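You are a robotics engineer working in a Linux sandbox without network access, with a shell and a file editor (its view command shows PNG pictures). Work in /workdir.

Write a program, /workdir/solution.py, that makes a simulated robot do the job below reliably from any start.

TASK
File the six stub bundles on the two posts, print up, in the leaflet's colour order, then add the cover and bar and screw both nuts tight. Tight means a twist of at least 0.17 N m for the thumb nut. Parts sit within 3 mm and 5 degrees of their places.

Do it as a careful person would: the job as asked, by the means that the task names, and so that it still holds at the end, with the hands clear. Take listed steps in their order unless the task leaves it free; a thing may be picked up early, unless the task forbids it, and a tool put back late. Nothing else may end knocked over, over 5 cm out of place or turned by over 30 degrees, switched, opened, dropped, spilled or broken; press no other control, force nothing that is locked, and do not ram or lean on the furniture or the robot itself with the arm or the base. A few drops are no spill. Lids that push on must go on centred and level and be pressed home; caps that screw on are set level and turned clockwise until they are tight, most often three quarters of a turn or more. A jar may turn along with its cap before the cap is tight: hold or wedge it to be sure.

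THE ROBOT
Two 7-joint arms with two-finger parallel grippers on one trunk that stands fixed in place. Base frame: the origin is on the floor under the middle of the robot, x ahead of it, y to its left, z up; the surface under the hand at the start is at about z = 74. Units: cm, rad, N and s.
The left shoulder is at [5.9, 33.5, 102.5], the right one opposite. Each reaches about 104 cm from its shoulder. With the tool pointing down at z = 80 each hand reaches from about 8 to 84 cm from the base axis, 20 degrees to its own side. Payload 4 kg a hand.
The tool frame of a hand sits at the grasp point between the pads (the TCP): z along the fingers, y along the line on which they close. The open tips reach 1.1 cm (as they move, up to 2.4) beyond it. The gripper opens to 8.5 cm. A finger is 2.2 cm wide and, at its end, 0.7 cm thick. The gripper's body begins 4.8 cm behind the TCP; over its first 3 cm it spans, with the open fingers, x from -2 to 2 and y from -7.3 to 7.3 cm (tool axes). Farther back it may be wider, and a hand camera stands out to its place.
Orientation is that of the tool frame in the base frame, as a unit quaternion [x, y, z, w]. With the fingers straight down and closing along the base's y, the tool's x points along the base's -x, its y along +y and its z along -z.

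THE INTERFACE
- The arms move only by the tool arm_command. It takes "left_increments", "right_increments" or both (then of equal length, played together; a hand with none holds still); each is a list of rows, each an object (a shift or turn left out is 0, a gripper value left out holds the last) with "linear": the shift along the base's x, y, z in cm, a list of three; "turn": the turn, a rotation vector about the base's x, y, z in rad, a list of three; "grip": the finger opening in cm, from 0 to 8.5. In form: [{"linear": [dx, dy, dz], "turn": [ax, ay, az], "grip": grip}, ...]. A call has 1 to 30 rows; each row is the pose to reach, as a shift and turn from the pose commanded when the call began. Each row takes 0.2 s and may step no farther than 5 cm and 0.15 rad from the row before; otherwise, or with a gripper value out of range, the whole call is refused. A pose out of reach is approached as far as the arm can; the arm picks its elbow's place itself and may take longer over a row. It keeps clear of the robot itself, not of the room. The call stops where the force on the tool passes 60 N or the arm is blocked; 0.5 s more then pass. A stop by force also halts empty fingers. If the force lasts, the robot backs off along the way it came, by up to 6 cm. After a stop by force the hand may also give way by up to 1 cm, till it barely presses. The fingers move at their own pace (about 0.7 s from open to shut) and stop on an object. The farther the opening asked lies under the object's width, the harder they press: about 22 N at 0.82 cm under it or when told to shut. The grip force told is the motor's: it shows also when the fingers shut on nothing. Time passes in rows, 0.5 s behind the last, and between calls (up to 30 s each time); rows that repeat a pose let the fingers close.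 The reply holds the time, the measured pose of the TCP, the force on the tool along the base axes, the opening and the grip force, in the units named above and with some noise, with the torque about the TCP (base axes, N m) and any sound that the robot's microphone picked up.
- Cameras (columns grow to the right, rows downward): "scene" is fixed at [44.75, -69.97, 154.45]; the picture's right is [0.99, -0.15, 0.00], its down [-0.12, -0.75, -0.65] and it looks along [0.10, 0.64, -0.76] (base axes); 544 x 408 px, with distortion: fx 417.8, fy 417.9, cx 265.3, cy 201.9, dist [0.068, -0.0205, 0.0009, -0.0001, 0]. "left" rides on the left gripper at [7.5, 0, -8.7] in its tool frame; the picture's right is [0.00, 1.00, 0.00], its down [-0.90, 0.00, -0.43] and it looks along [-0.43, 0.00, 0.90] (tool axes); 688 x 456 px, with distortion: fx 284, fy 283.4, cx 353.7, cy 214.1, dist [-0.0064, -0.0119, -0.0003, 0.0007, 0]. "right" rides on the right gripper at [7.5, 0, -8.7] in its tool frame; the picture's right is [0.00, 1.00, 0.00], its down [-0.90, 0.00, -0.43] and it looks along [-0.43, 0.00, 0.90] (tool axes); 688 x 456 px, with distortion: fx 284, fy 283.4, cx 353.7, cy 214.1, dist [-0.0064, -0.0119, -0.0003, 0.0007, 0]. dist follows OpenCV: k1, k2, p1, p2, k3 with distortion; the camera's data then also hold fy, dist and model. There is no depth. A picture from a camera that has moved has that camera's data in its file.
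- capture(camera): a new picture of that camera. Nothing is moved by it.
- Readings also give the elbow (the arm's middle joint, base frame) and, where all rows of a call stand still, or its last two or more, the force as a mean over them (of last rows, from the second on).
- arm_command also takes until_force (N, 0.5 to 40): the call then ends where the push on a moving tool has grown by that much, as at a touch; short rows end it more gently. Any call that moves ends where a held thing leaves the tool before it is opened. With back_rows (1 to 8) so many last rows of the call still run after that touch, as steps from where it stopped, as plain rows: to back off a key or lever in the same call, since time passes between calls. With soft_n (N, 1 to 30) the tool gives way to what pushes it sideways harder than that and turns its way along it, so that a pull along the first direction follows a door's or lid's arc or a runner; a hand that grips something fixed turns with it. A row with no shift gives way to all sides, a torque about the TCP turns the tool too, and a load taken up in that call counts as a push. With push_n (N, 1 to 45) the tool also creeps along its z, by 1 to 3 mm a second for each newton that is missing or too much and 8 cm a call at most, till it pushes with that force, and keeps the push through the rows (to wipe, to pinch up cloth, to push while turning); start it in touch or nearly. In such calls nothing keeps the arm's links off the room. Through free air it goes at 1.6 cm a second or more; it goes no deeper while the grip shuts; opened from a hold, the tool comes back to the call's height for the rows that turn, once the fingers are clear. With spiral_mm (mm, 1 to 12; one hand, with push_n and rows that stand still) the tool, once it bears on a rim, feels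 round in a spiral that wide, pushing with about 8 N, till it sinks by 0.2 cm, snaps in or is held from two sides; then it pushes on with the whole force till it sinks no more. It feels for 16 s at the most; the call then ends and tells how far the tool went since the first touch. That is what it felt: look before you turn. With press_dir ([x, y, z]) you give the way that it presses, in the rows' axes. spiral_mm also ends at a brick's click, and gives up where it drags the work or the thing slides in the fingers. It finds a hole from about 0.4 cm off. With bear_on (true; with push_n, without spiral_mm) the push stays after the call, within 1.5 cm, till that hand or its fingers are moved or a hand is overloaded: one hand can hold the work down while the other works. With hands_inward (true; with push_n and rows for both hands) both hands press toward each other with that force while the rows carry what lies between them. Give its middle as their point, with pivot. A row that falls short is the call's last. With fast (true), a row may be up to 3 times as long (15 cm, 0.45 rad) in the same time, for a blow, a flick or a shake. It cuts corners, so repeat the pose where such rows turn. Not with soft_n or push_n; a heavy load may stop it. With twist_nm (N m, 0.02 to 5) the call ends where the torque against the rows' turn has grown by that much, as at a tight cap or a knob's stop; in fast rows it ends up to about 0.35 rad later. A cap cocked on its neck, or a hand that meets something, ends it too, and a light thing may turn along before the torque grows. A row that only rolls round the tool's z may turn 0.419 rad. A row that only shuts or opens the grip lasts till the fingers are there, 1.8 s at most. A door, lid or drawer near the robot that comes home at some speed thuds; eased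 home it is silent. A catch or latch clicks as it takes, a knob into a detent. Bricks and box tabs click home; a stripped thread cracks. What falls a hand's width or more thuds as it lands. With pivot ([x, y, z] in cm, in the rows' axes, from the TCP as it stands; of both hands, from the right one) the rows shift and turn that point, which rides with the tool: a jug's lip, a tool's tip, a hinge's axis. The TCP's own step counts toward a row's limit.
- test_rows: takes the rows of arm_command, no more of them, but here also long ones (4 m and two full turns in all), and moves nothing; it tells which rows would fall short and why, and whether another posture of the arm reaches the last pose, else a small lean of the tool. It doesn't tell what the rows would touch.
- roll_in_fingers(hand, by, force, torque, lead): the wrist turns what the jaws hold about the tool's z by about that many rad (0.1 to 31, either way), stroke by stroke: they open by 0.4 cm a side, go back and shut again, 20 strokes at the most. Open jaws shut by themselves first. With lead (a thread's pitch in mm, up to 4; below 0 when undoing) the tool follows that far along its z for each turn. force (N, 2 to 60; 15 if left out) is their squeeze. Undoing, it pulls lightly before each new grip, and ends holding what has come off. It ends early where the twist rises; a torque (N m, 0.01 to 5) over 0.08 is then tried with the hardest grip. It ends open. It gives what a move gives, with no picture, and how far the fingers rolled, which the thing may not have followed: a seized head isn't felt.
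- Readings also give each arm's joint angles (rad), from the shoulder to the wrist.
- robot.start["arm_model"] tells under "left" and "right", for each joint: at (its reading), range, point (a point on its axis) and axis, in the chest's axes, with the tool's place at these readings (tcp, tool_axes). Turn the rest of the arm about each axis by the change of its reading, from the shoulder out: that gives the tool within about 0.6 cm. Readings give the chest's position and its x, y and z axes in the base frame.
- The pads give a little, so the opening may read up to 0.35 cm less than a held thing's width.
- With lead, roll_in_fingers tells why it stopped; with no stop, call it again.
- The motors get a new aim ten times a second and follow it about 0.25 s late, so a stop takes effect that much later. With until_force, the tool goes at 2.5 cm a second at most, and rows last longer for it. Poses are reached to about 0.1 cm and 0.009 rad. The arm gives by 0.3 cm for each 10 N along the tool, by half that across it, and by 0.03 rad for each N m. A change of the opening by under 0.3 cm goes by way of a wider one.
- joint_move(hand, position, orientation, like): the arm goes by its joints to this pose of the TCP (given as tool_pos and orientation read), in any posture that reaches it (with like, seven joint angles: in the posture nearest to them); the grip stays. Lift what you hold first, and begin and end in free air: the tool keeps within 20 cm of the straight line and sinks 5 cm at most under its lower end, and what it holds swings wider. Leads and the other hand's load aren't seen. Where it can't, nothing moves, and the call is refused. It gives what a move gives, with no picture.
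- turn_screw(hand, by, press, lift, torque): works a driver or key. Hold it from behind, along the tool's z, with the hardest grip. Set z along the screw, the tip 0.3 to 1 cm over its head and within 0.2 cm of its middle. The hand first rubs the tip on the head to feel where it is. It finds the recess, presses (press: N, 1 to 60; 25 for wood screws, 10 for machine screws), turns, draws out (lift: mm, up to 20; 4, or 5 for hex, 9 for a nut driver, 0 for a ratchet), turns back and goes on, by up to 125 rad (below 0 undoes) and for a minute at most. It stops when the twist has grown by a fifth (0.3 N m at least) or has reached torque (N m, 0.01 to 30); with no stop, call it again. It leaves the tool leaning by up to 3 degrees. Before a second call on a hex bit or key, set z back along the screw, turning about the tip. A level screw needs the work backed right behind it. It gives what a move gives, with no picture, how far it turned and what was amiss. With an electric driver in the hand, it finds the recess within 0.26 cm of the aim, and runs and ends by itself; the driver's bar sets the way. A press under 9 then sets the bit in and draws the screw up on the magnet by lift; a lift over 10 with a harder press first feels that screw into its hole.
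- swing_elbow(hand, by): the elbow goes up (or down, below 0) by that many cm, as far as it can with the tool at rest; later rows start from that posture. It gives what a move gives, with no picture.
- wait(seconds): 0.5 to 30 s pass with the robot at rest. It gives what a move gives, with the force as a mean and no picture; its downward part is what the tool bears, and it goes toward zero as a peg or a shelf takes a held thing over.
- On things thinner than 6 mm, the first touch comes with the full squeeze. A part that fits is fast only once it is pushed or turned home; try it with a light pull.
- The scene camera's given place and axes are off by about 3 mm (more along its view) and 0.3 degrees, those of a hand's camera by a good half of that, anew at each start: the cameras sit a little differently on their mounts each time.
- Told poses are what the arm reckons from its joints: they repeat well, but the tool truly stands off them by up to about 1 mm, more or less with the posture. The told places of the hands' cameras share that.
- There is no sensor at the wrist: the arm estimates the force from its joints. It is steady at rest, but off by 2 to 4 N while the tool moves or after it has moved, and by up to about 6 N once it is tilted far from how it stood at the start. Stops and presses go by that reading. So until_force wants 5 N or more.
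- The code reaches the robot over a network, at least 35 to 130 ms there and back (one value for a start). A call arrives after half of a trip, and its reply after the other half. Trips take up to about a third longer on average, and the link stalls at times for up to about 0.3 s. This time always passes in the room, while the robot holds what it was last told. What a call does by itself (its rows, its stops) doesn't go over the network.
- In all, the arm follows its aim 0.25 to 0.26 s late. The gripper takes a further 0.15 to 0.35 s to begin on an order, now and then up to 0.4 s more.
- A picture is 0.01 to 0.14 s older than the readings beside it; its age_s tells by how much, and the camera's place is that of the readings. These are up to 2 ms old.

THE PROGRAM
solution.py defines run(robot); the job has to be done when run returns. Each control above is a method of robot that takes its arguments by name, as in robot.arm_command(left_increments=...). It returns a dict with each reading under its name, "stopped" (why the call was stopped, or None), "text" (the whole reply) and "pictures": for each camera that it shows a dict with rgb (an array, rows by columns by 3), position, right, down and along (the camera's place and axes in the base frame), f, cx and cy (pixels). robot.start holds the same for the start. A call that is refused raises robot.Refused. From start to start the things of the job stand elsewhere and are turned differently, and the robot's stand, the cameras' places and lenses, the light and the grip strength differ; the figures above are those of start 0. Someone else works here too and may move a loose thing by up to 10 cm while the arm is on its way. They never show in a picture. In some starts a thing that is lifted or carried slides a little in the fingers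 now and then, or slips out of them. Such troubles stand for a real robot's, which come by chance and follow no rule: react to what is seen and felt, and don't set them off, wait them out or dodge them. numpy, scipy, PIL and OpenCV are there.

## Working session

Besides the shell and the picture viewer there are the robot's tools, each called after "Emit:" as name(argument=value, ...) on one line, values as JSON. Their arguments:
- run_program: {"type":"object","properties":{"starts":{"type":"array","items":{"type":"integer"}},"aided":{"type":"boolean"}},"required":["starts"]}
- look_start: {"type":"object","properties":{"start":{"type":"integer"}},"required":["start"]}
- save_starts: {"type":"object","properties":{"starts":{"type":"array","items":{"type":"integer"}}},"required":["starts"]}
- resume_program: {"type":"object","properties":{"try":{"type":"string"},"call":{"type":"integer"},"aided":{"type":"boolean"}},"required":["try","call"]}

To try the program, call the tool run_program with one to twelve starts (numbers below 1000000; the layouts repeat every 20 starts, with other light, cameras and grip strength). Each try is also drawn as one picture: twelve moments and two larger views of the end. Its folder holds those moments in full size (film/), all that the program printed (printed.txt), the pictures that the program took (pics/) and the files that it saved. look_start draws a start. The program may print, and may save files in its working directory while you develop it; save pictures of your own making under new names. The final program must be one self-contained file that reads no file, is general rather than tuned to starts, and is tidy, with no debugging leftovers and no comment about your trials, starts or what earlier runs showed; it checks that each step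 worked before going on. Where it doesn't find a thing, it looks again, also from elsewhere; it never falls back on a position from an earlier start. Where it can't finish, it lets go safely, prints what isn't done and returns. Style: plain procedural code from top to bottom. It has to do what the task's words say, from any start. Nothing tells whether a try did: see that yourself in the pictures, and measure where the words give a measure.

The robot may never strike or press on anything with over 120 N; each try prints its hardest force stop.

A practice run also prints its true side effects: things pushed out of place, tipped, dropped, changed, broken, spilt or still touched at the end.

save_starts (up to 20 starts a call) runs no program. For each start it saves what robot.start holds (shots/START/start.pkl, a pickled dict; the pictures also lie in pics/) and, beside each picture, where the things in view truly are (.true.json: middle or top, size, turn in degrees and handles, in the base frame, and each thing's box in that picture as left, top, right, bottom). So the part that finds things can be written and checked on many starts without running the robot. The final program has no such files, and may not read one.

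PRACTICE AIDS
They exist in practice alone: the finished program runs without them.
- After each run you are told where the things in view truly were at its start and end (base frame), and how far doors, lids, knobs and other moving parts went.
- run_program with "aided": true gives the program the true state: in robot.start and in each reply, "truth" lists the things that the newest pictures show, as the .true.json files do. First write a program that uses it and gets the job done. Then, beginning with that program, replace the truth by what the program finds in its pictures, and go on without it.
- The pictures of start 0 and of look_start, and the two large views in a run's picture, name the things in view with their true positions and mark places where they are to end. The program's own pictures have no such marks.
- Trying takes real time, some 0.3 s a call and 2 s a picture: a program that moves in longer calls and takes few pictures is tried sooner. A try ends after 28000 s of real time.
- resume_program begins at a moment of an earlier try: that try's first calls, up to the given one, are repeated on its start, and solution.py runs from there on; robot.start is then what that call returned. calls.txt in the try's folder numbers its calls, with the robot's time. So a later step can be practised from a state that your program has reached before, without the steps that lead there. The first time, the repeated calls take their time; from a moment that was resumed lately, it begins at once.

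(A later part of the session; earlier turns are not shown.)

```bash
cd /workdir && ls -la . dev runs && wc -l dev/s*_*.py && cat dev/s0_head.py dev/s1_vision.py
```

```text
.:
total 40
drwxr-xr-x  8 agent agent 4096 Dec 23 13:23 .
drwxr-xr-x 22 root  root  4096 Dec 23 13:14 ..
drwxr-xr-x  2 agent agent 4096 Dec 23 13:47 dev
drwxr-xr-x  2 agent agent 4096 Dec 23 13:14 pics
drwxr-xr-x  6 agent agent 4096 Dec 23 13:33 runs
drwxr-xr-x 22 agent agent 4096 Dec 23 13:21 shots
-rw-r--r--  1 agent agent 6624 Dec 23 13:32 solution.py
drwxr-xr-x  3 agent agent 4096 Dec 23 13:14 start0
drwxr-xr-x  2 agent agent 4096 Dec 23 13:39 tmp

dev:
total 136
drwxr-xr-x 2 agent agent  4096 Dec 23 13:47 .
drwxr-xr-x 8 agent agent  4096 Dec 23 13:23 ..
-rw-r--r-- 1 agent agent  3005 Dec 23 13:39 ba0.py
-rw-r--r-- 1 agent agent  1645 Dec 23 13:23 base.py
-rw-r--r-- 1 agent agent  1065 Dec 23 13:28 dbg.py
-rw-r--r-- 1 agent agent  1415 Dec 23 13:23 e1.py
-rw-r--r-- 1 agent agent  2530 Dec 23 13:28 e2.py
-rw-r--r-- 1 agent agent  2333 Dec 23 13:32 e3.py
-rw-r--r-- 1 agent agent  1672 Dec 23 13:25 geo.py
-rw-r--r-- 1 agent agent   859 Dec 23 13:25 mont.py
-rw-r--r-- 1 agent agent  2106 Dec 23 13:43 off.py
-rw-r--r-- 1 agent agent  3226 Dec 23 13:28 old_base.py
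-rw-r--r-- 1 agent agent  4747 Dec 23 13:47 s0_head.py
-rw-r--r-- 1 agent agent 16688 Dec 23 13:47 s1_vision.py
-rw-r--r-- 1 agent agent  8755 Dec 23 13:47 s2_motion.py
-rw-r--r-- 1 agent agent  6901 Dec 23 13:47 s3_plan.py
-rw-r--r-- 1 agent agent  8857 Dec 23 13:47 s4_look.py
-rw-r--r-- 1 agent agent 11505 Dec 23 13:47 s5_job.py
-rw-r--r-- 1 agent agent  1610 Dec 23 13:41 t1.py
-rw-r--r-- 1 agent agent  1695 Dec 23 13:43 t2.py
-rw-r--r-- 1 agent agent  1038 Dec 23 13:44 t3.py
-rw-r--r-- 1 agent agent  2204 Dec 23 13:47 t4.py

runs:
total 24
drwxr-xr-x 6 agent agent 4096 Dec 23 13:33 .
drwxr-xr-x 8 agent agent 4096 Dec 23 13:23 ..
drwxr-xr-x 3 agent agent 4096 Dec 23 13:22 002_start1
drwxr-xr-x 4 agent agent 4096 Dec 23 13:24 003_start0
drwxr-xr-x 4 agent agent 4096 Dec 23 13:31 004_start0
drwxr-xr-x 4 agent agent 4096 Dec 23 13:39 005_start0
  147 dev/s0_head.py
  322 dev/s1_vision.py
  200 dev/s2_motion.py
  133 dev/s3_plan.py
  182 dev/s4_look.py
  240 dev/s5_job.py
 1224 total
"""File six stub bundles on a two-post file, add the cover and the bar, and screw both nuts tight.

Lengths are in cm. A pose is a 4 x 4 matrix in the base frame. The frame of a part lies in the middle
of its top face, with x along the part and y toward its holes.
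"""
import itertools

import cv2
import numpy as np
from scipy.optimize import least_squares
from scipy.spatial.transform import Rotation

# The parts: length, width, thickness, and the middles of their holes.
SIZE = {"bundle": (15.0, 5.6, 0.9), "cover": (15.4, 5.8, 0.3), "bar": (11.0, 1.6, 0.5),
        "nut": (2.45, 2.45, 1.4), "file": (18.0, 8.5, 1.4)}
POSTS = [(-3.5, 1.6), (3.5, 1.6)]
HOLES = {"bundle": POSTS, "cover": POSTS, "bar": [(-3.5, 0.0), (3.5, 0.0)], "nut": [(0.0, 0.0)], "file": []}
POST_HEIGHT, POST_RADIUS = 7.4, 0.25
REST_HEIGHT = 1.2
LEAFLET_SIZE, LEAFLET_CELL, LEAFLET_SLOPE = (42.0, 30.0), (10.2, 8.8), 1.06
THREAD_PITCH_MM, TIGHTENING_NM = 1.0, 0.26

# Hue and its tolerance in degrees, and least saturation, with the table taken as grey.
BUNDLES = ["blue", "green", "orange", "pink", "purple", "yellow"]
COLOUR = {"blue": (211, 22, 0.27), "green": (127, 35, 0.16), "orange": (27, 12, 0.38), "pink": (330, 24, 0.1),
          "purple": (270, 22, 0.18), "yellow": (54, 12, 0.38), "cover": (2, 14, 0.33), "nut": (47, 19, 0.25)}

# The robot.
UP = np.array([0.0, 0.0, 1.0])
DOWN = np.diag([-1.0, 1.0, -1.0])
SIDE = {"left": 1.0, "right": -1.0}
OTHER = {"left": "right", "right": "left"}
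UPPER_ARM, FOREARM, WRIST_TO_TOOL = 42.08, 31.44, 30.95
WRIST_REACH = (27.0, 72.8)
ROUGH_TABLE_HEIGHT = 74.0


class Trouble(Exception):
    """A step did not work."""


# ---------------------------------------------------------------- geometry

def turn(vector):
    return Rotation.from_rotvec(np.array(vector, float)).as_matrix()


def turn_of(matrix):
    return Rotation.from_matrix(matrix[:3, :3]).as_rotvec()


def frame(position=(0, 0, 0), rotation=None):
    pose = np.eye(4)
    pose[:3, 3] = position
    if rotation is not None:
        pose[:3, :3] = rotation
    return pose


def flat(x=0.0, y=0.0, z=0.0, yaw=0.0):
    return frame((x, y, z), turn(UP * yaw))


def raised(pose, height):
    return frame(UP * height) @ pose


def inverse(pose):
    return np.linalg.inv(pose)


def apply(pose, points):
    """Points moved by one pose, or by each of a stack of poses."""
    moved = np.asarray(points, float) @ np.swapaxes(pose[..., :3, :3], -1, -2)
    return moved + (pose[:, None, :3, 3] if pose.ndim == 3 else pose[:3, 3])


def nudged(pose, changes):
    """The pose after a shift and turn along its own axes, or after each of several."""
    changes = np.asarray(changes, float)
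    steps = np.zeros(changes.shape[:-1] + (4, 4))
    steps[..., :3, :3], steps[..., :3, 3], steps[..., 3, 3] = turn(changes[..., 3:]), changes[..., :3], 1
    return pose @ steps


def length(vectors):
    return np.linalg.norm(vectors, axis=-1)


def unit(vectors):
    return vectors / np.maximum(length(vectors), 1e-9)[..., None]


def wrap(angle):
    return (angle + np.pi) % (2 * np.pi) - np.pi


def yaw_of(pose):
    return np.arctan2(pose[1, 0], pose[0, 0])


def tilt_of(pose):
    return np.arccos(np.clip(pose[2, 2], -1, 1))


def apart(first, second):
    """The distance and the angle between two poses."""
    return length(first[:3, 3] - second[:3, 3]), length(turn_of(inverse(first) @ second))


def span(half, step):
    """Values from -half to half, about a step apart, with 0 among them."""
    return np.linspace(-half, half, 2 * int(round(half / step)) + 1)


def lattice(*axes):
    return np.stack(np.meshgrid(*axes, indexing="ij"), -1).reshape(-1, len(axes)).astype(float)


def box(pose, size):
    """A box, as its middle and half sizes, whose top face lies at the pose."""
    return pose @ flat(z=-size[2] / 2), np.array(size) / 2


def box_distance(solid, points):
    beyond = np.abs(apply(inverse(solid[0]), points)) - solid[1]
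    return length(np.maximum(beyond, 0)) + np.minimum(beyond.max(-1), 0)


def box_hides(solid, eye, points):
    """Whether the box lies between the eye and each of the points."""
    eye, points = apply(inverse(solid[0]), eye), apply(inverse(solid[0]), points)
    way = points - eye + 1e-9
    first, second = (-solid[1] - eye) / way, (solid[1] - eye) / way
    enters, leaves = np.minimum(first, second).max(-1), np.maximum(first, second).min(-1)
    return (enters < leaves) & (enters < 1) & (leaves > 0)


def kind_of(name):
    return "bundle" if name in BUNDLES else name.split()[-1]


def tip_reach(opening):
    """How far the finger tips stand beyond the tool point at this opening."""
    return np.interp(opening, [0, 1.6, 3.25, 4.5, 5.65, 7.05, 8.5], [2.39, 2.39, 2.3, 2.15, 1.94, 1.59, 1.09])


# ---------------------------------------------------------------- pictures

def camera_pose(view):
    return nudged(view["told"], view["correction"][:6])


def project(view, points):
    """The pixels at which points of the base frame show."""
    lens, (zoom, shift_u, shift_v) = view["lens"], view["correction"][6:]
    local = apply(inverse(camera_pose(view)), points)
    depth = np.maximum(local[..., 2], 0.05)
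    x, y = local[..., 0] / depth, local[..., 1] / depth
    k1, k2, p1, p2, k3 = lens["dist"]
    r2 = np.minimum(x * x + y * y, 2.6)
    gain = 1 + r2 * (k1 + r2 * (k2 + r2 * k3)) + 2 * (p2 * x + p1 * y)
    return np.stack([lens["f"] * (1 + zoom) * (x * gain + p2 * r2) + lens["cx"] + shift_u,
                     lens["fy"] * (1 + zoom) * (y * gain + p1 * r2) + lens["cy"] + shift_v], -1)


def sample(image, pixels):
    columns = np.clip(pixels[..., 0] + 0.5, 0, image.shape[1] - 1).astype(int)
    rows = np.clip(pixels[..., 1] + 0.5, 0, image.shape[0] - 1).astype(int)
    return image[rows, columns]


def gripper_mask(view, opening):
    """The pixels that the hand's own gripper covers, and the rim of the picture."""
    mask = np.ones(view["rgb"].shape[:2], np.uint8)
    mask[3:-3, 3:-3] = 0
    pad, tip = opening / 2, tip_reach(opening)
    hulls = [[(1.1, pad, tip), (1.1, pad + 0.8, tip), (1.1, pad, tip - 3.9), (0.8, pad + 1.9, tip - 3.9)],
             [(1.95, pad - 0.1, tip - 4.5), (1.95, pad + 1.2, tip - 4.5), (1.35, pad + 2.9, tip - 4.6),
              (1.95, pad / 3 + 0.6, -6.2), (1.35, 7.0, -7.0)],
             [(2.0, 0, -5.45), (2.0, 1.5, -5.45), (2.0, 0, -8.0), (2.0, 4.5, -8.0)]]
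    for hull, side in itertools.product(hulls, (-1, 1)):
        corners = [(front * x, side * y, z) for x, y, z in hull for front in (-1, 1)]
        pixels = project(view, apply(view["tool"], corners))
        cv2.fillConvexPoly(mask, cv2.convexHull(pixels.round().astype(np.int32)), 1)
    return cv2.dilate(mask, np.ones((5, 5), np.uint8)) > 0


def edge_directions(image):
    """Cosine and sine of twice the edge's direction at each pixel; near 0 where there is no edge."""
    gx, gy = cv2.Sobel(image, -1, 1, 0) / 8, cv2.Sobel(image, -1, 0, 1) / 8
    xx, yy, xy = (gx * gx).mean(2), (gy * gy).mean(2), (gx * gy).mean(2)
    return np.dstack([yy - xx, -2 * xy]) / (xx + yy + 6.0)[..., None]


def make_view(job, hand, picture):
    """A picture with its camera, its edge directions and its colours."""
    rgb = picture["rgb"].astype(np.float32)
    told = told_camera_pose(picture)
    view = {"rgb": cv2.GaussianBlur(rgb, (0, 0), 0.7), "lens": picture, "told": told,
            "correction": job["correction"][hand], "tool": told @ inverse(job["mount"][hand]), "solids": []}
    view["masked"] = gripper_mask(view, job["now"][hand + "_width"])

    smooth = cv2.GaussianBlur(rgb, (0, 0), 1.3)
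    view["edges"] = edge_directions(smooth)

    pixels = project(view, lattice(np.arange(25, 90, 0.5), span(55, 0.5), [job["table"]]))
    table = sample(smooth, pixels[~sample(view["masked"], pixels)]) + 1
    if len(table) < 100:
        table = smooth[::8, ::8].reshape(-1, 3) + 1
    tints = unit(table)
    grey = np.median(table[length(tints - np.median(tints, 0)).argsort()[:len(table) // 2]], 0)
    view["hsv"] = cv2.cvtColor((view["rgb"] + 1) / grey, cv2.COLOR_RGB2HSV)
    return view


def told_camera_pose(picture):
    axes = np.array([picture["right"], picture["down"], picture["along"]]).T
    return frame(picture["position"], Rotation.from_matrix(axes).as_matrix())


def look(job, hand):
    return make_view(job, hand, job["robot"].capture(camera=hand)["pictures"][hand])


def visible(view, points):
    seen = ~sample(view["masked"], project(view, points))
    for solid in view["solids"]:
        seen &= ~box_hides(solid, camera_pose(view)[:3, 3], points)
    return seen


def likeness(view, name):
    """How well each pixel suits the surface of the part, from 0 to 1."""
    hue, saturation, value = cv2.split(view["hsv"])
    if name == "file":
        return np.clip((0.95 - value) / 0.5, 0, 1) * (saturation < 0.3)
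    if name == "bar":
        return (saturation < 0.27).astype(np.float32)
    middle, tolerance, least = COLOUR[name.split()[-1]]
    return ((np.abs((hue - middle + 180) % 360 - 180) < tolerance) & (saturation > least)).astype(np.float32)


# ---------------------------------------------------------------- fitting outlines to pictures

def circle(middle, radius, count):
    """An outline is a list of rows: a point, and the counter-clockwise direction of the edge there."""
    angles = np.arange(count) * 2 * np.pi / count
    cos, sin, zero = np.cos(angles), np.sin(angles), np.zeros(count)
    return np.stack([middle[0] + radius * cos, middle[1] + radius * sin, zero, -sin, cos, zero], 1)


def rim(kind, grown=0.0):
    """The outline of a part's top face."""
    a, b = SIZE[kind][0] / 2 + grown, SIZE[kind][1] / 2 + grown
    if kind == "nut":
        return circle((0, 0), a, 36)
    z = -0.1 if kind == "file" else 0.0
    sides = [(x, s * b, z, -s, 0, 0) for s in (-1, 1) for x in np.linspace(0.4 - a, a - 0.4, 22)]
    ends = [(s * a, y, z, 0, s, 0) for s in (-1, 1) for y in np.linspace(0.3 - b, b - 0.3, 12)]
    return np.array(sides + ends, float)


def outline(kind):
    radius = 0.275 if kind == "nut" else 0.325
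    return np.vstack([rim(kind)] + [circle(hole, radius, 12) for hole in HOLES[kind]])


def in_picture(view, model, pose):
    """The pixels of an outline and its directions there."""
    pixels = project(view, apply(pose, model[:, :3]))
    return pixels, unit(project(view, apply(pose, model[:, :3] + 0.01 * model[:, 3:])) - pixels)


def best_match(view, model, poses):
    """The one among the poses at which the outline runs best along the picture's edges."""
    pixels, along = in_picture(view, model[::2], poses)
    edges = sample(view["edges"], pixels)
    match = edges[..., 0] * (along[..., 0] ** 2 - along[..., 1] ** 2) + edges[..., 1] * 2 * along.prod(-1)
    return poses[np.where(sample(view["masked"], pixels), 0.4, match).mean(1).argmax()]


def find_edges(view, model, pose, reach):
    """For each point of an outline: the edge's pixel within reach, its normal, and a weight."""
    pixels, along = in_picture(view, model, pose)
    across = along[:, ::-1] * [1, -1]
    steps = np.arange(-reach - 1.0, reach + 1.01, 0.25)
    profile = 0
    for aside in (-1.2, 0.0, 1.2):
        where = ((pixels + aside * along)[:, None] + steps[:, None] * across[:, None]).astype(np.float32)
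        profile = profile + cv2.remap(view["rgb"], where[..., 0], where[..., 1], cv2.INTER_CUBIC) / 3
    slope = np.sqrt(((profile[:, 4:] - profile[:, :-4]) ** 2).mean(2))
    peaks = np.where((slope[:, 1:-1] >= slope[:, :-2]) & (slope[:, 1:-1] >= slope[:, 2:]), slope[:, 1:-1], 0)
    rows, best = np.arange(len(model)), (peaks * np.exp(-0.5 * (steps[3:-3] / reach) ** 2)).argmax(1)
    before, top, after = (slope[rows, best + i] for i in range(3))
    offset = steps[3:-3][best] + 0.125 * np.clip((after - before) / np.maximum(2 * top - before - after, 1e-6), -1, 1)
    weight = np.clip((peaks[rows, best] - 2.0) / 5.0, 0, 1) * visible(view, apply(pose, model[:, :3]))
    return pixels + offset[:, None] * across, across, weight


def edge_errors(view, model, pose, edges):
    return ((project(view, apply(pose, model[:, :3])) - edges[0]) * edges[1]).sum(-1)


def trust(view, model, pose):
    """Weights that are low where a side face shows beside the edge and may be taken for it."""
    toward_eye = unit(apply(inverse(pose), camera_pose(view)[:3, 3]) - model[:, :3])
    return np.where((np.cross(model[:, 3:], UP) * toward_eye).sum(1) > 0.02, 0.3, 1.0)


def refine(view, model, start, doubt, expected=None):
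    """The pose that fits the edges, and the share of the outline that bears it out.

    doubt tells how far each of the six coordinates may be from the expected pose.
    """
    expected = start if expected is None else expected
    offset = inverse(expected) @ start
    change, stiffness = np.r_[offset[:3, 3], turn_of(offset)], np.diag(1 / np.square(doubt))
    for reach in (4.0, 2.5, 1.5):
        edges = find_edges(view, model, nudged(expected, change), reach)
        for _ in range(4):
            errors = edge_errors(view, model, nudged(expected, change + np.eye(7, 6, -1) * 1e-4), edges)
            slopes, errors = (errors[1:] - errors[0]) / 1e-4, errors[0]
            weight = edges[2] * trust(view, model, start) / (1 + (errors / (0.3 * reach)) ** 2)
            change = change - np.linalg.solve((slopes * weight) @ slopes.T + stiffness,
                                              (slopes * weight) @ errors + stiffness @ change)
    pose = nudged(expected, change)
    seen = max(visible(view, apply(pose, model[:, :3])).sum(), 0.45 * len(model))
    return pose, ((np.abs(errors) < 1.0) & (edges[2] > 0.15)).sum() / seen


def mean_over(view, image, pose, points):
    """The mean of an image over the visible ones of a part's points; 0 if none is visible."""
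    points = apply(pose, points[:, :3])
    values = sample(image, project(view, points))[visible(view, points)]
    return float(values.mean()) if len(values) else 0.0


def marks(view, kind, pose):
    """How clearly the cover's white label, or another part's dark holes, show where they belong."""
    if kind == "cover":
        label = lattice(span(3.4, 0.4), [-1.9, -0.4], [0])
        return 0.3 * mean_over(view, view["hsv"][..., 1] < 0.3, pose, label)
    value = view["hsv"][..., 2]
    inside = mean_over(view, value, pose, np.vstack([circle(hole, 0.13, 8) for hole in HOLES[kind]]))
    around = mean_over(view, value, pose, np.vstack([circle(hole, 0.58, 12) for hole in HOLES[kind]]))
    return (around - inside) / max(around, 0.01)


def colour_match(view, name, pose):
    kind, like = kind_of(name), likeness(view, name)
    inside = mean_over(view, like, pose, rim(kind, -0.35))
    return inside if kind == "bar" else inside - 0.5 * mean_over(view, like, pose, rim(kind, 1.3))


def fit_part(view, name, guess, heights=(0.0,), room=1.0):
    """The pose of a part that lies near the guess, and the belief in it from 0 to 1."""
    kind, model = kind_of(name), outline(kind_of(name))
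    step = np.clip(length(camera_pose(view)[:3, 3] - guess[:3, 3]) / 90, 0.15, 0.3)
    yaws = [0] if kind == "nut" else span(0.12, step / 7)
    changes = lattice(span(room, step), span(room, step), [0], [0], [0], yaws)
    eye = camera_pose(view)[:3, 3]
    sight = (guess[:3, 3] - eye) / (guess[2, 3] - eye[2])
    pose = best_match(view, rim(kind), np.vstack([nudged(frame(sight * h) @ guess, changes) for h in heights]))
    doubt = [1.0, 1.0, 0.25, 0.005, 0.005, 0.2]
    if kind in ("bundle", "cover"):
        pose = refine(view, rim(kind), pose, doubt)[0]
        pose = max(pose, pose @ flat(yaw=np.pi), key=lambda way: marks(view, kind, way))
    pose, support = refine(view, model, pose, doubt)
    marked = np.clip(marks(view, kind, pose) / 0.2, 0, 1)
    return pose, support * marked * np.clip(colour_match(view, name, pose) / 0.7, 0, 1)


def likely_places(view, name, height, count):
    """Rough poses at which the part's top face may lie at this height, by its colour and outline."""
    kind, cell = kind_of(name), 0.25 if kind_of(name) in ("bar", "nut") else 0.5
    eye = camera_pose(view)[:3, 3]
    xs, ys = np.arange(15, 102, cell), eye[1] + span(1.2 * (eye[2] - height), cell)
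    points = lattice(xs, ys, [height]).reshape(len(xs), len(ys), 3).swapaxes(0, 1)
    pixels, seen = project(view, points), visible(view, points)
    colour = cv2.GaussianBlur(sample(likeness(view, name), pixels) * seen, (0, 0), 0.8)
    if colour.sum() * cell ** 2 < 0.3 * SIZE[kind][0] * SIZE[kind][1]:
        return []
    edges = edge_directions(cv2.GaussianBlur(sample(view["rgb"], pixels), (0, 0), 0.8) * 0.12 / cell)
    edges = edges * seen[..., None]
    model, half = rim(kind), int((np.hypot(*SIZE[kind][:2]) / 2 + 2) / cell)
    yaws = [0.0] if kind == "nut" else np.arange(0, np.pi, cell / 3.5)
    responses = np.zeros((len(yaws),) + colour.shape, np.float32)
    for response, yaw in zip(responses, yaws):
        twice = 2 * (np.arctan2(model[:, 4], model[:, 3]) + yaw)
        probes = [(colour, rim(kind, -0.5), 1.0), (colour, rim(kind, 1.0), 0.0 if kind == "bar" else -1.0),
                  (edges[..., 0], model, np.cos(twice)), (edges[..., 1], model, np.sin(twice))]
        for image, where, weight in probes[:2] if kind in ("bundle", "cover") else probes:
            template = np.zeros((2 * half + 1, 2 * half + 1), np.float32)
            cells = (apply(flat(yaw=yaw), where[:, :3]) / cell).round().astype(int) + half
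            np.add.at(template, (cells[:, 1], cells[:, 0]), weight / len(where))
            response += cv2.filter2D(image, -1, template, borderType=cv2.BORDER_CONSTANT)
    best, places = responses.max(0), []
    while len(places) < count and best.max() > 0.3:
        at = np.unravel_index(best.argmax(), best.shape)
        places.append(flat(*points[at], yaws[responses[:, at[0], at[1]].argmax()]))
        best[length(points - points[at]) < 2.0] = 0
    return places


def file_outline(view, pose, stack):
    """The edges of the base, the flanks of the posts as this camera sees them, and the top of the stack."""
    eye = apply(inverse(pose), camera_pose(view)[:3, 3])
    model = [rim("file")]
    for x, y in POSTS:
        aside = POST_RADIUS * unit(np.cross(UP, [x, y, 0] - eye))
        heights = np.arange(POST_HEIGHT - 0.4, stack_height(stack) + 0.3, -0.35)
        model.append([np.r_[[x, y, z] + side * aside, UP] for side in (-1, 1) for z in heights])
    model = np.vstack(model)
    plates = [name for name in stack if kind_of(name) in ("bundle", "cover")]
    if plates:
        top, kind = stack_height(plates), kind_of(plates[-1])
        pile = box(flat(z=top), (SIZE[kind][0] + 0.4, SIZE[kind][1] + 0.4, top))
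        model = np.vstack([model[~box_hides(pile, eye, model[:, :3])], rim(kind) + [0, 0, top, 0, 0, 0]])
    return model


def stack_height(stack):
    return sum(SIZE[kind_of(name)][2] for name in stack if kind_of(name) != "nut")


def fit_file(view, guess, stack, room):
    """The pose of the file near the guess, and the belief in it from 0 to 1."""
    step = np.clip(length(camera_pose(view)[:3, 3] - guess[:3, 3]) / 140, 0.12, 0.3)
    changes = lattice(span(room, step), span(room, step), [0], [0], [0], span(room / 9, step / 8))
    pose = best_match(view, file_outline(view, guess, stack), nudged(guess, changes))
    return refine(view, file_outline(view, pose, stack), pose, [1.0, 1.0, 0.1, 0.002, 0.002, 0.2])


def post_support(view, pose):
    """The share of the bare posts' flanks that show as edges."""
    model = file_outline(view, pose, [])
    model = model[model[:, 5] == 1]
    edges = find_edges(view, model, pose, 1.5)
    return float(np.mean(edges[2] * (np.abs(edge_errors(view, model, pose, edges)) < 1.5)))


def read_leaflet(view, table):
    """The leaflet's pose, at the middle of its lower edge, and its colour order; None if it can't be read."""
    darkest = view["rgb"].min(2) + 1
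    paper = cv2.morphologyEx(darkest, cv2.MORPH_CLOSE, np.ones((61, 61), np.uint8))
    ink = cv2.GaussianBlur(np.minimum(1 - darkest / paper, 0.5) * ~view["masked"], (0, 0), 2.5)
    across, up = LEAFLET_CELL
    cells = np.array([((column - 1.5) * across, 5.0 + (2 - row) * up, 0) for row in range(3) for column in range(4)])
    drawn = (cells[:, None] + [(-2, 0.8, 0), (2, -0.4, 0), (0, -1.5, 0)]).reshape(-1, 3)
    blank = (cells[:, None] + [(0.5, 3.4, 0), (-3.5, -3.6, 0), (4.3, 1.4, 0)]).reshape(-1, 3)
    best, pose = -1.0, None
    for yaw in span(0.6, 0.05) - np.pi / 2:
        sloped = flat(yaw=yaw) @ frame(rotation=turn([LEAFLET_SLOPE, 0, 0]))
        feet = lattice(np.arange(65, 110, 0.7), span(55, 0.7), [table])
        inked, bare = (sample(ink, project(view, feet[:, None] + apply(sloped, spots))) for spots in (drawn, blank))
        score = inked.mean(1) - bare.mean(1)
        if score.max() > best:
            best, pose = score.max(), frame(feet[score.argmax()]) @ sloped

    white = np.median(sample(view["rgb"], project(view, apply(pose, blank))), 0)
    page = dict(view, hsv=cv2.cvtColor((view["rgb"] + 1) / white, cv2.COLOR_RGB2HSV))
    slab = apply(flat(y=0.45, yaw=-0.3), lattice(span(2.0, 0.4), span(0.5, 0.25), [0]))
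    shares = np.array([[mean_over(page, likeness(page, name), pose, cell + slab) for name in BUNDLES]
                       for cell in cells[1:7]])
    order = [BUNDLES[i] for i in shares.argmax(1)]
    return (pose, order) if sorted(order) == BUNDLES and shares.max(1).min() > 0.4 else None
```

```bash
cd /workdir && cat dev/s2_motion.py dev/s3_plan.py
```

```text
# ---------------------------------------------------------------- reach and room

def tool(job, hand):
    now = job["now"]
    return frame(now[hand + "_tool_pos"], Rotation.from_quat(now[hand + "_orientation"]).as_matrix())


def tool_pose(position, yaw, lean=(0, 0, 0)):
    return frame(position, turn(lean) @ turn(UP * yaw) @ DOWN)


def lean_and_yaw(pose):
    axis = np.cross(-UP, pose[:3, 2])
    lean = unit(axis) * np.arctan2(length(axis), -pose[2, 2])
    return lean, yaw_of(turn(-lean) @ pose[:3, :3] @ DOWN)


def wrist_way(job, hand, pose):
    """From the shoulder to the wrist, with the tool at this pose."""
    return pose[..., :3, 3] - WRIST_TO_TOOL * pose[..., :3, 2] - job["shoulder"][hand]


def bearing(job, hand, point):
    way = point - job["shoulder"][hand]
    return np.arctan2(way[1], way[0])


def wrist_posture(job, hand, pose):
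    """With the elbow up: the sine of the wrist's downward bend, and the hand's roll from mid-range."""
    way = wrist_way(job, hand, pose)
    cosine = (way @ way + FOREARM ** 2 - UPPER_ARM ** 2) / (2 * length(way) * FOREARM)
    aside = unit(np.cross(UP, way))
    hinge = np.cross(turn(aside * np.arccos(np.clip(cosine, -1, 1))) @ unit(way), pose[:3, 2])
    return hinge @ aside, np.arctan2(hinge @ pose[:3, 0], -hinge @ pose[:3, 1])


def reachable(job, hand, pose):
    if not WRIST_REACH[0] < length(wrist_way(job, hand, pose)) <= WRIST_REACH[1]:
        return False
    bend, roll = wrist_posture(job, hand, pose)
    return bend > 0.3 and abs(roll) < 2.85


def within_reach(job, hand, pose, pivot=(0, 0, 2.0)):
    """The pose, leaned outward about a point of the tool by as much as the arm's length calls for."""
    point = apply(pose, pivot)
    for _ in range(250):
        way = wrist_way(job, hand, pose)
        if length(way) <= WRIST_REACH[1]:
            break
        pose = frame(point, turn(0.004 * unit(np.cross(way, UP)))) @ frame(-point) @ pose
    return pose


def solids_of(job, name):
    pose = job["things"][name]
    if name == "leaflet":
        return [box(pose @ flat(y=LEAFLET_SIZE[1] / 2), (LEAFLET_SIZE[0] + 1, LEAFLET_SIZE[1] + 1, 0.4))]
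    if name == "rest":
        rails = [box(pose @ flat(x=x), (1.0, 12.0, REST_HEIGHT)) for x in (-2, 2)]
        return rails + [box(pose @ flat(y=4.3, z=-0.6), (12.0, 1.0, 0.6))]
    solids = [box(pose, SIZE[kind_of(name)])]
    if name == "file":
        pile = stack_height(job["stack"])
        solids += [box(pose @ flat(z=pile), SIZE["cover"][:2] + (pile + 0.1,))]
        solids += [box(pose @ flat(x, y, POST_HEIGHT), (2.5 if post in job["nutted"] else 0.6,) * 2 + (POST_HEIGHT,))
                   for post, (x, y) in enumerate(POSTS)]
    return solids


def obstacles(job, *left_out):
    return [solid for name in job["things"] if name not in left_out for solid in solids_of(job, name)]


def hand_balls(opening, load=None):
    """Balls (x, y, z, radius), in the tool's frame, that fill the hand, its camera and what it holds."""
    pad, tip = opening / 2, tip_reach(opening)
    half = [(x, pad + 0.35, tip - 0.35 - back, 0.35) for x in (-0.75, 0, 0.75) for back in (0, 0.7, 1.4)]
    half += [(0, pad + 0.9, tip - 3.0, 1.1), (0, pad + 1.4, tip - 5.2, 1.7), (0, 0.6 * pad + 2.7, -6.5, 2.0),
             (5.5, 2.5, -15, 3.0)]
    balls = half + [(x, -y, z, radius) for x, y, z, radius in half]
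    balls += [(0, 0, -8.5, 3.7), (0, 0, -13, 4.8), (0, 0, -19, 4.8), (0, 0, -25, 5.0), (8, 0, -9.9, 3.2),
              (-5, 0, -12, 2.8)]
    if load:
        kind = kind_of(load["name"])
        radius = SIZE[kind][2] / 2
        balls += [(*point, radius) for point in apply(load["held"], rim(kind)[::2, :3] - UP * radius)]
    return np.array(balls)


def clearance(solids, balls, poses):
    middles = apply(poses, balls[:, :3])
    return min([(box_distance(solid, middles) - balls[:, 3]).min() for solid in solids], default=99.0)


# ---------------------------------------------------------------- moving

def send(job, hand, rows, **options):
    job["now"] = job["robot"].arm_command(**{hand + "_increments": rows}, **options)
    return job["now"]["stopped"]


def holding(job):
    load = job["load"]
    return bool(load) and job["now"][load["hand"] + "_width"] > load["width"] - 0.3


def path(job, hand, corners, step=4.5):
    """Tool poses, a row apart, from the present one through the corners; the hand rolls the way it can."""
    start, poses = tool(job, hand), []
    roll = -SIDE[hand] * job["now"][hand + "_joint angles"][6]
    roll += wrap(wrist_posture(job, hand, start)[1] - roll)
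    for goal in corners:
        (lean, yaw), (new_lean, new_yaw) = lean_and_yaw(start), lean_and_yaw(goal)
        way, swing = goal[:3, 3] - start[:3, 3], wrap(new_yaw - yaw)
        if abs(swing) > 0.1 or length(way[:2]) > 3:
            new_roll = wrist_posture(job, hand, goal)[1]
            needed = new_roll - roll + bearing(job, hand, goal[:3, 3]) - bearing(job, hand, start[:3, 3])
            swing, roll = needed + wrap(swing - needed), new_roll
        count = int(max(length(way) / step, (abs(swing) + length(new_lean - lean)) / 0.14)) + 1
        poses += [tool_pose(start[:3, 3] + share * way, yaw + share * swing, lean + share * (new_lean - lean))
                  for share in np.arange(1, count + 1) / count]
        start = goal
    return poses


def follow(job, hand, poses, grip=None, touch=None):
    """Go through the poses. With touch (N), stop at a touch and tell whether there was one."""
    options = {"until_force": touch} if touch else {}
    for first in range(0, len(poses), 21):
        start = tool(job, hand) if first == 0 else poses[first - 1]
        rows = [{"linear": (pose[:3, 3] - start[:3, 3]).tolist(), "turn": turn_of(pose @ inverse(start)).tolist()}
                for pose in poses[first:first + 21]]
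        if grip is not None and first == 0:
            rows[0]["grip"] = float(grip)
        stopped = send(job, hand, rows, **options)
        if job["load"] and not holding(job):
            raise Trouble("it left the fingers")
        if stopped and not touch:
            raise Trouble(stopped)
        if stopped:
            return True
    return False


def move(job, hand, goal, step=4.5, grip=None, touch=None):
    return follow(job, hand, path(job, hand, [goal], step), grip, touch)


def above_everything(job, hand, pose):
    """The pose, raised till the hand and its load would pass over the posts."""
    balls = hand_balls(4.0, job["load"])
    lowest = (apply(pose, balls[:, :3])[:, 2] - balls[:, 3]).min()
    top = job["table"] + SIZE["file"][2] + POST_HEIGHT
    return within_reach(job, hand, raised(pose, max(0.0, top + 1.6 - lowest)))


def travel(job, hand, goal, grip=None):
    """Go to the goal by the first route that keeps clear of the known things, and come to rest."""
    start = tool(job, hand)
    first, last = above_everything(job, hand, start), above_everything(job, hand, goal)
    inward = [frame(-unit(wrist_way(job, hand, pose) * [1, 1, 0]) * 12 + 3 * UP) @ pose for pose in (first, last)]
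    solids = obstacles(job, job["load"] and job["load"]["name"])
    balls = hand_balls(max(job["now"][hand + "_width"], grip or 0), job["load"])
    enough = min(1.5, clearance(solids, balls, np.array([start, goal])) - 0.1)
    routes = [[goal], [first, goal], [last, goal], [first, last, goal], [first, *inward, last, goal]]
    route = max(routes, key=lambda way: min(enough, clearance(solids, balls, np.array(path(job, hand, way, 1.0)))))
    follow(job, hand, path(job, hand, route) + [goal], grip)
    if apart(tool(job, hand), goal)[0] > 1.0 or apart(tool(job, hand), goal)[1] > 0.06:
        raise Trouble("the %s arm fell short of its goal" % hand)


def centre_on(job, hand, goal):
    """Repeat a small move till the finger tips stand where the goal has them."""
    for _ in range(5):
        move(job, hand, goal, step=2.0)
        off = apply(tool(job, hand), (0, 0, 2)) - apply(goal, (0, 0, 2))
        if length(off[:2]) < 0.035 and apart(tool(job, hand), goal)[1] < 0.008:
            return


def set_grip(job, hand, opening):
    send(job, hand, [{"grip": float(opening)}])


def rise(job, hand):
    pose = tool(job, hand)
    if apart(pose, above_everything(job, hand, pose))[0] > 0.5:
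        follow(job, hand, path(job, hand, [within_reach(job, hand, raised(pose, 1.0)),
                                           above_everything(job, hand, pose)]))


def park(job, hand):
    place = job["shoulder"][hand] + [30, SIDE[hand] * 16, 0]
    if length(tool(job, hand)[:3, 3] - place) > 3:
        rise(job, hand)
        roll = np.clip(-SIDE[hand] * job["now"][hand + "_joint angles"][6], -2.4, 2.4)
        travel(job, hand, tool_pose(place, bearing(job, hand, place) + np.pi + roll))


# ---------------------------------------------------------------- choosing grasps and places

def opening_for(kind):
    return SIZE[kind][1] + 1.5


def on_table(job, name, pose):
    return tilt_of(pose) < 0.03 and pose[2, 3] - SIZE[kind_of(name)][2] < job["table"] + 0.2


def grasp_of(kind, lying, yaw, pitch=0.0, roll=0.0, shift=0.0):
    """The tool's pose in a part's frame: across its width, with the tips level with its underside."""
    width, thickness = SIZE[kind][1:]
    rotation = turn([roll, 0, 0]) @ turn([0, pitch, 0]) @ DOWN
    height = 1.1 * abs(rotation[2, 0]) + abs(rotation[2, 1]) * (width / 2 + 0.7 if lying else -width / 2)
    height += {"bundle": 0.1, "nut": 0.2}.get(kind, 0.03) if lying else -0.08
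    tips = (shift - 0.8 * np.clip(pitch / 0.3, -1, 1), 0, height - thickness)
    return flat(yaw=yaw) @ frame(tips, rotation) @ flat(z=-tip_reach(width))


def grasp_yaws(kind):
    return np.arange(12) * np.pi / 6 if kind == "nut" else [0.0, np.pi]


def grasp_room(job, name, pose):
    """The room that the open hand has at this pose, and on its way there."""
    balls = hand_balls(opening_for(kind_of(name)))
    way = np.array([pose @ flat(z=-back) for back in (0, 1, 3, 6, 9)])
    bulky = balls[balls[:, 3] > 1.5]
    over_table = (apply(pose, bulky[:, :3])[:, 2] - bulky[:, 3]).min() - job["table"]
    return min(clearance(obstacles(job, name), balls, way), over_table - 1.0,
               clearance(obstacles(job, name), bulky, way) - 0.5)


def seats(job, name):
    """Where the part may end, in the file's frame, each with the post that a nut would take."""
    kind = kind_of(name)
    top = stack_height(job["stack"]) + SIZE[kind][2]
    if kind == "nut":
        return [(flat(x, y, top, yaw), post) for post, (x, y) in enumerate(POSTS) for yaw in grasp_yaws(kind)
                if post not in job["nutted"]]
    if kind == "bar":
        return [(flat(0, POSTS[0][1], top, yaw), None) for yaw in (0, np.pi)]
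    return [(flat(z=top), None)]


def over_posts(job, hand, name, held, seat, gap):
    """The tool's pose that brings the held part's underside this far above the tips of the posts."""
    thickness = SIZE[kind_of(name)][2]
    part = job["things"]["file"] @ raised(seat, POST_HEIGHT + gap + thickness - seat[2, 3])
    return within_reach(job, hand, part @ inverse(held), apply(held, -UP * thickness))


def choose_seat(job, hand, name, held, start):
    """The seat that this hand can bring the part to with the least turning; None if there is none."""
    options = []
    for seat, post in seats(job, name):
        if length(apply(job["things"]["file"], seat[:3, 3]) - job["shoulder"][hand]) > WRIST_REACH[1] + 6:
            continue
        pose = over_posts(job, hand, name, held, seat, 0.3)
        tilt = tilt_of(pose @ held)
        if (tilt < (0.06 if kind_of(name) == "nut" else 0.02) and reachable(job, hand, pose)
                and clearance(solids_of(job, "leaflet"), hand_balls(7.0), np.array([pose, raised(pose, -7)])) > 0.3):
            turning = abs(wrist_posture(job, hand, pose)[1] - wrist_posture(job, hand, start)[1])
            options.append((turning + 30 * tilt + 0.3 * wrist_posture(job, hand, pose)[1] ** 2, seat, post))
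    return min(options, key=lambda option: option[0])[1:] if options else None


def choose_grasp(job, name):
    """The hand and the tool's pose to take a part with: upright and fit for filing it, if that can be."""
    kind, part = kind_of(name), job["things"][name]
    lying = on_table(job, name, part)
    steepest = (SIZE[kind][2] - 0.25 if lying else REST_HEIGHT - 0.2) / (SIZE[kind][1] + 0.8)
    slants = lattice(span(0.84, 0.06), [0] if kind == "nut" else span(steepest, 0.03),
                     {"nut": [0], "bar": [0]}.get(kind, span(4.4, 2.2)))
    costs = np.abs(slants) @ [3.0, 12.0, 0.25]
    best = (np.inf, None, None)
    for cost, slant in zip(np.sort(costs), slants[costs.argsort()]):
        if cost > 0 and cost + 3 > best[0]:
            break
        slanted = grasp_of(kind, lying, 0.0, *slant)
        for hand, yaw in itertools.product(SIDE, grasp_yaws(kind)):
            pose = part @ flat(yaw=yaw) @ slanted
            if not reachable(job, hand, pose):
                continue
            room = grasp_room(job, name, pose)
            total = cost + 0.1 * wrist_posture(job, hand, pose)[1] ** 2 + 40 * max(0.0, 0.25 - room)
            total += 0.2 * (hand != job["hand"])
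            if cost > 0 or not choose_seat(job, hand, name, inverse(pose) @ part, pose):
                total += 3
            if room > -0.1 and total < best[0]:
                best = (total, hand, pose)
    if best[1] is None:
        raise Trouble("no hand can get at it")
    return best[1:]


def free_places(job, name):
    """Poses for the part on bare table, within the area that the things were found in, and their room."""
    kind = kind_of(name)
    spots = [spot for spot in lattice(np.arange(30, 75, 2.0), span(46, 2.0))
             if cv2.pointPolygonTest(job["area"], tuple(spot), True) > 1.0]
    poses = np.array([flat(z=job["table"] + SIZE[kind][2], yaw=yaw) for yaw in np.arange(12) * np.pi / 6])
    poses = np.repeat(poses[None], len(spots), 0)
    poses[:, :, :2, 3] = np.array(spots)[:, None]
    poses = poses.reshape(-1, 4, 4)
    face = apply(poses, lattice(span(SIZE[kind][0] / 2, 1.8), span(SIZE[kind][1] / 2, 1.5), [0]))
    room = np.min([box_distance(solid, face).min(1) for solid in obstacles(job, name)], 0)
    return poses[room > 1.5], room[room > 1.5]


def choose_place(job, load, shunned):
    """The tool's pose to set the load down so that a hand can take it upright and file it."""
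    hand, name, kind = load["hand"], load["name"], kind_of(load["name"])
    start = tool(job, hand)
    places, room = free_places(job, name)
    poses = places @ inverse(load["held"])
    turning = np.abs(wrap(np.arctan2(poses[:, 1, 1], poses[:, 0, 1]) - np.arctan2(start[1, 1], start[0, 1])))
    costs = (length(poses[:, :3, 3] - start[:3, 3]) + length(places[:, :3, 3] - job["things"]["file"][:3, 3])
             + 12 * turning + 15 * np.maximum(0, 4.5 - room))
    for place, pose in zip(places[costs.argsort()], poses[costs.argsort()]):
        if not reachable(job, hand, raised(pose, 3)) or any(apart(pose, other)[0] < 10 for other in shunned):
            continue
        for taker, yaw in itertools.product(SIDE, (0, np.pi)):
            grasp = grasp_of(kind, True, yaw)
            taking = place @ grasp
            if (length(wrist_way(job, taker, taking)) < WRIST_REACH[1] - 2 and reachable(job, taker, taking)
                    and abs(wrist_posture(job, taker, taking)[1]) < 2.5 and grasp_room(job, name, taking) > 0.7
                    and grasp_room(job, name, pose) > 0.5 and choose_seat(job, taker, name, inverse(grasp), taking)):
                return pose
    raise Trouble("there is no free place to set it down")
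```

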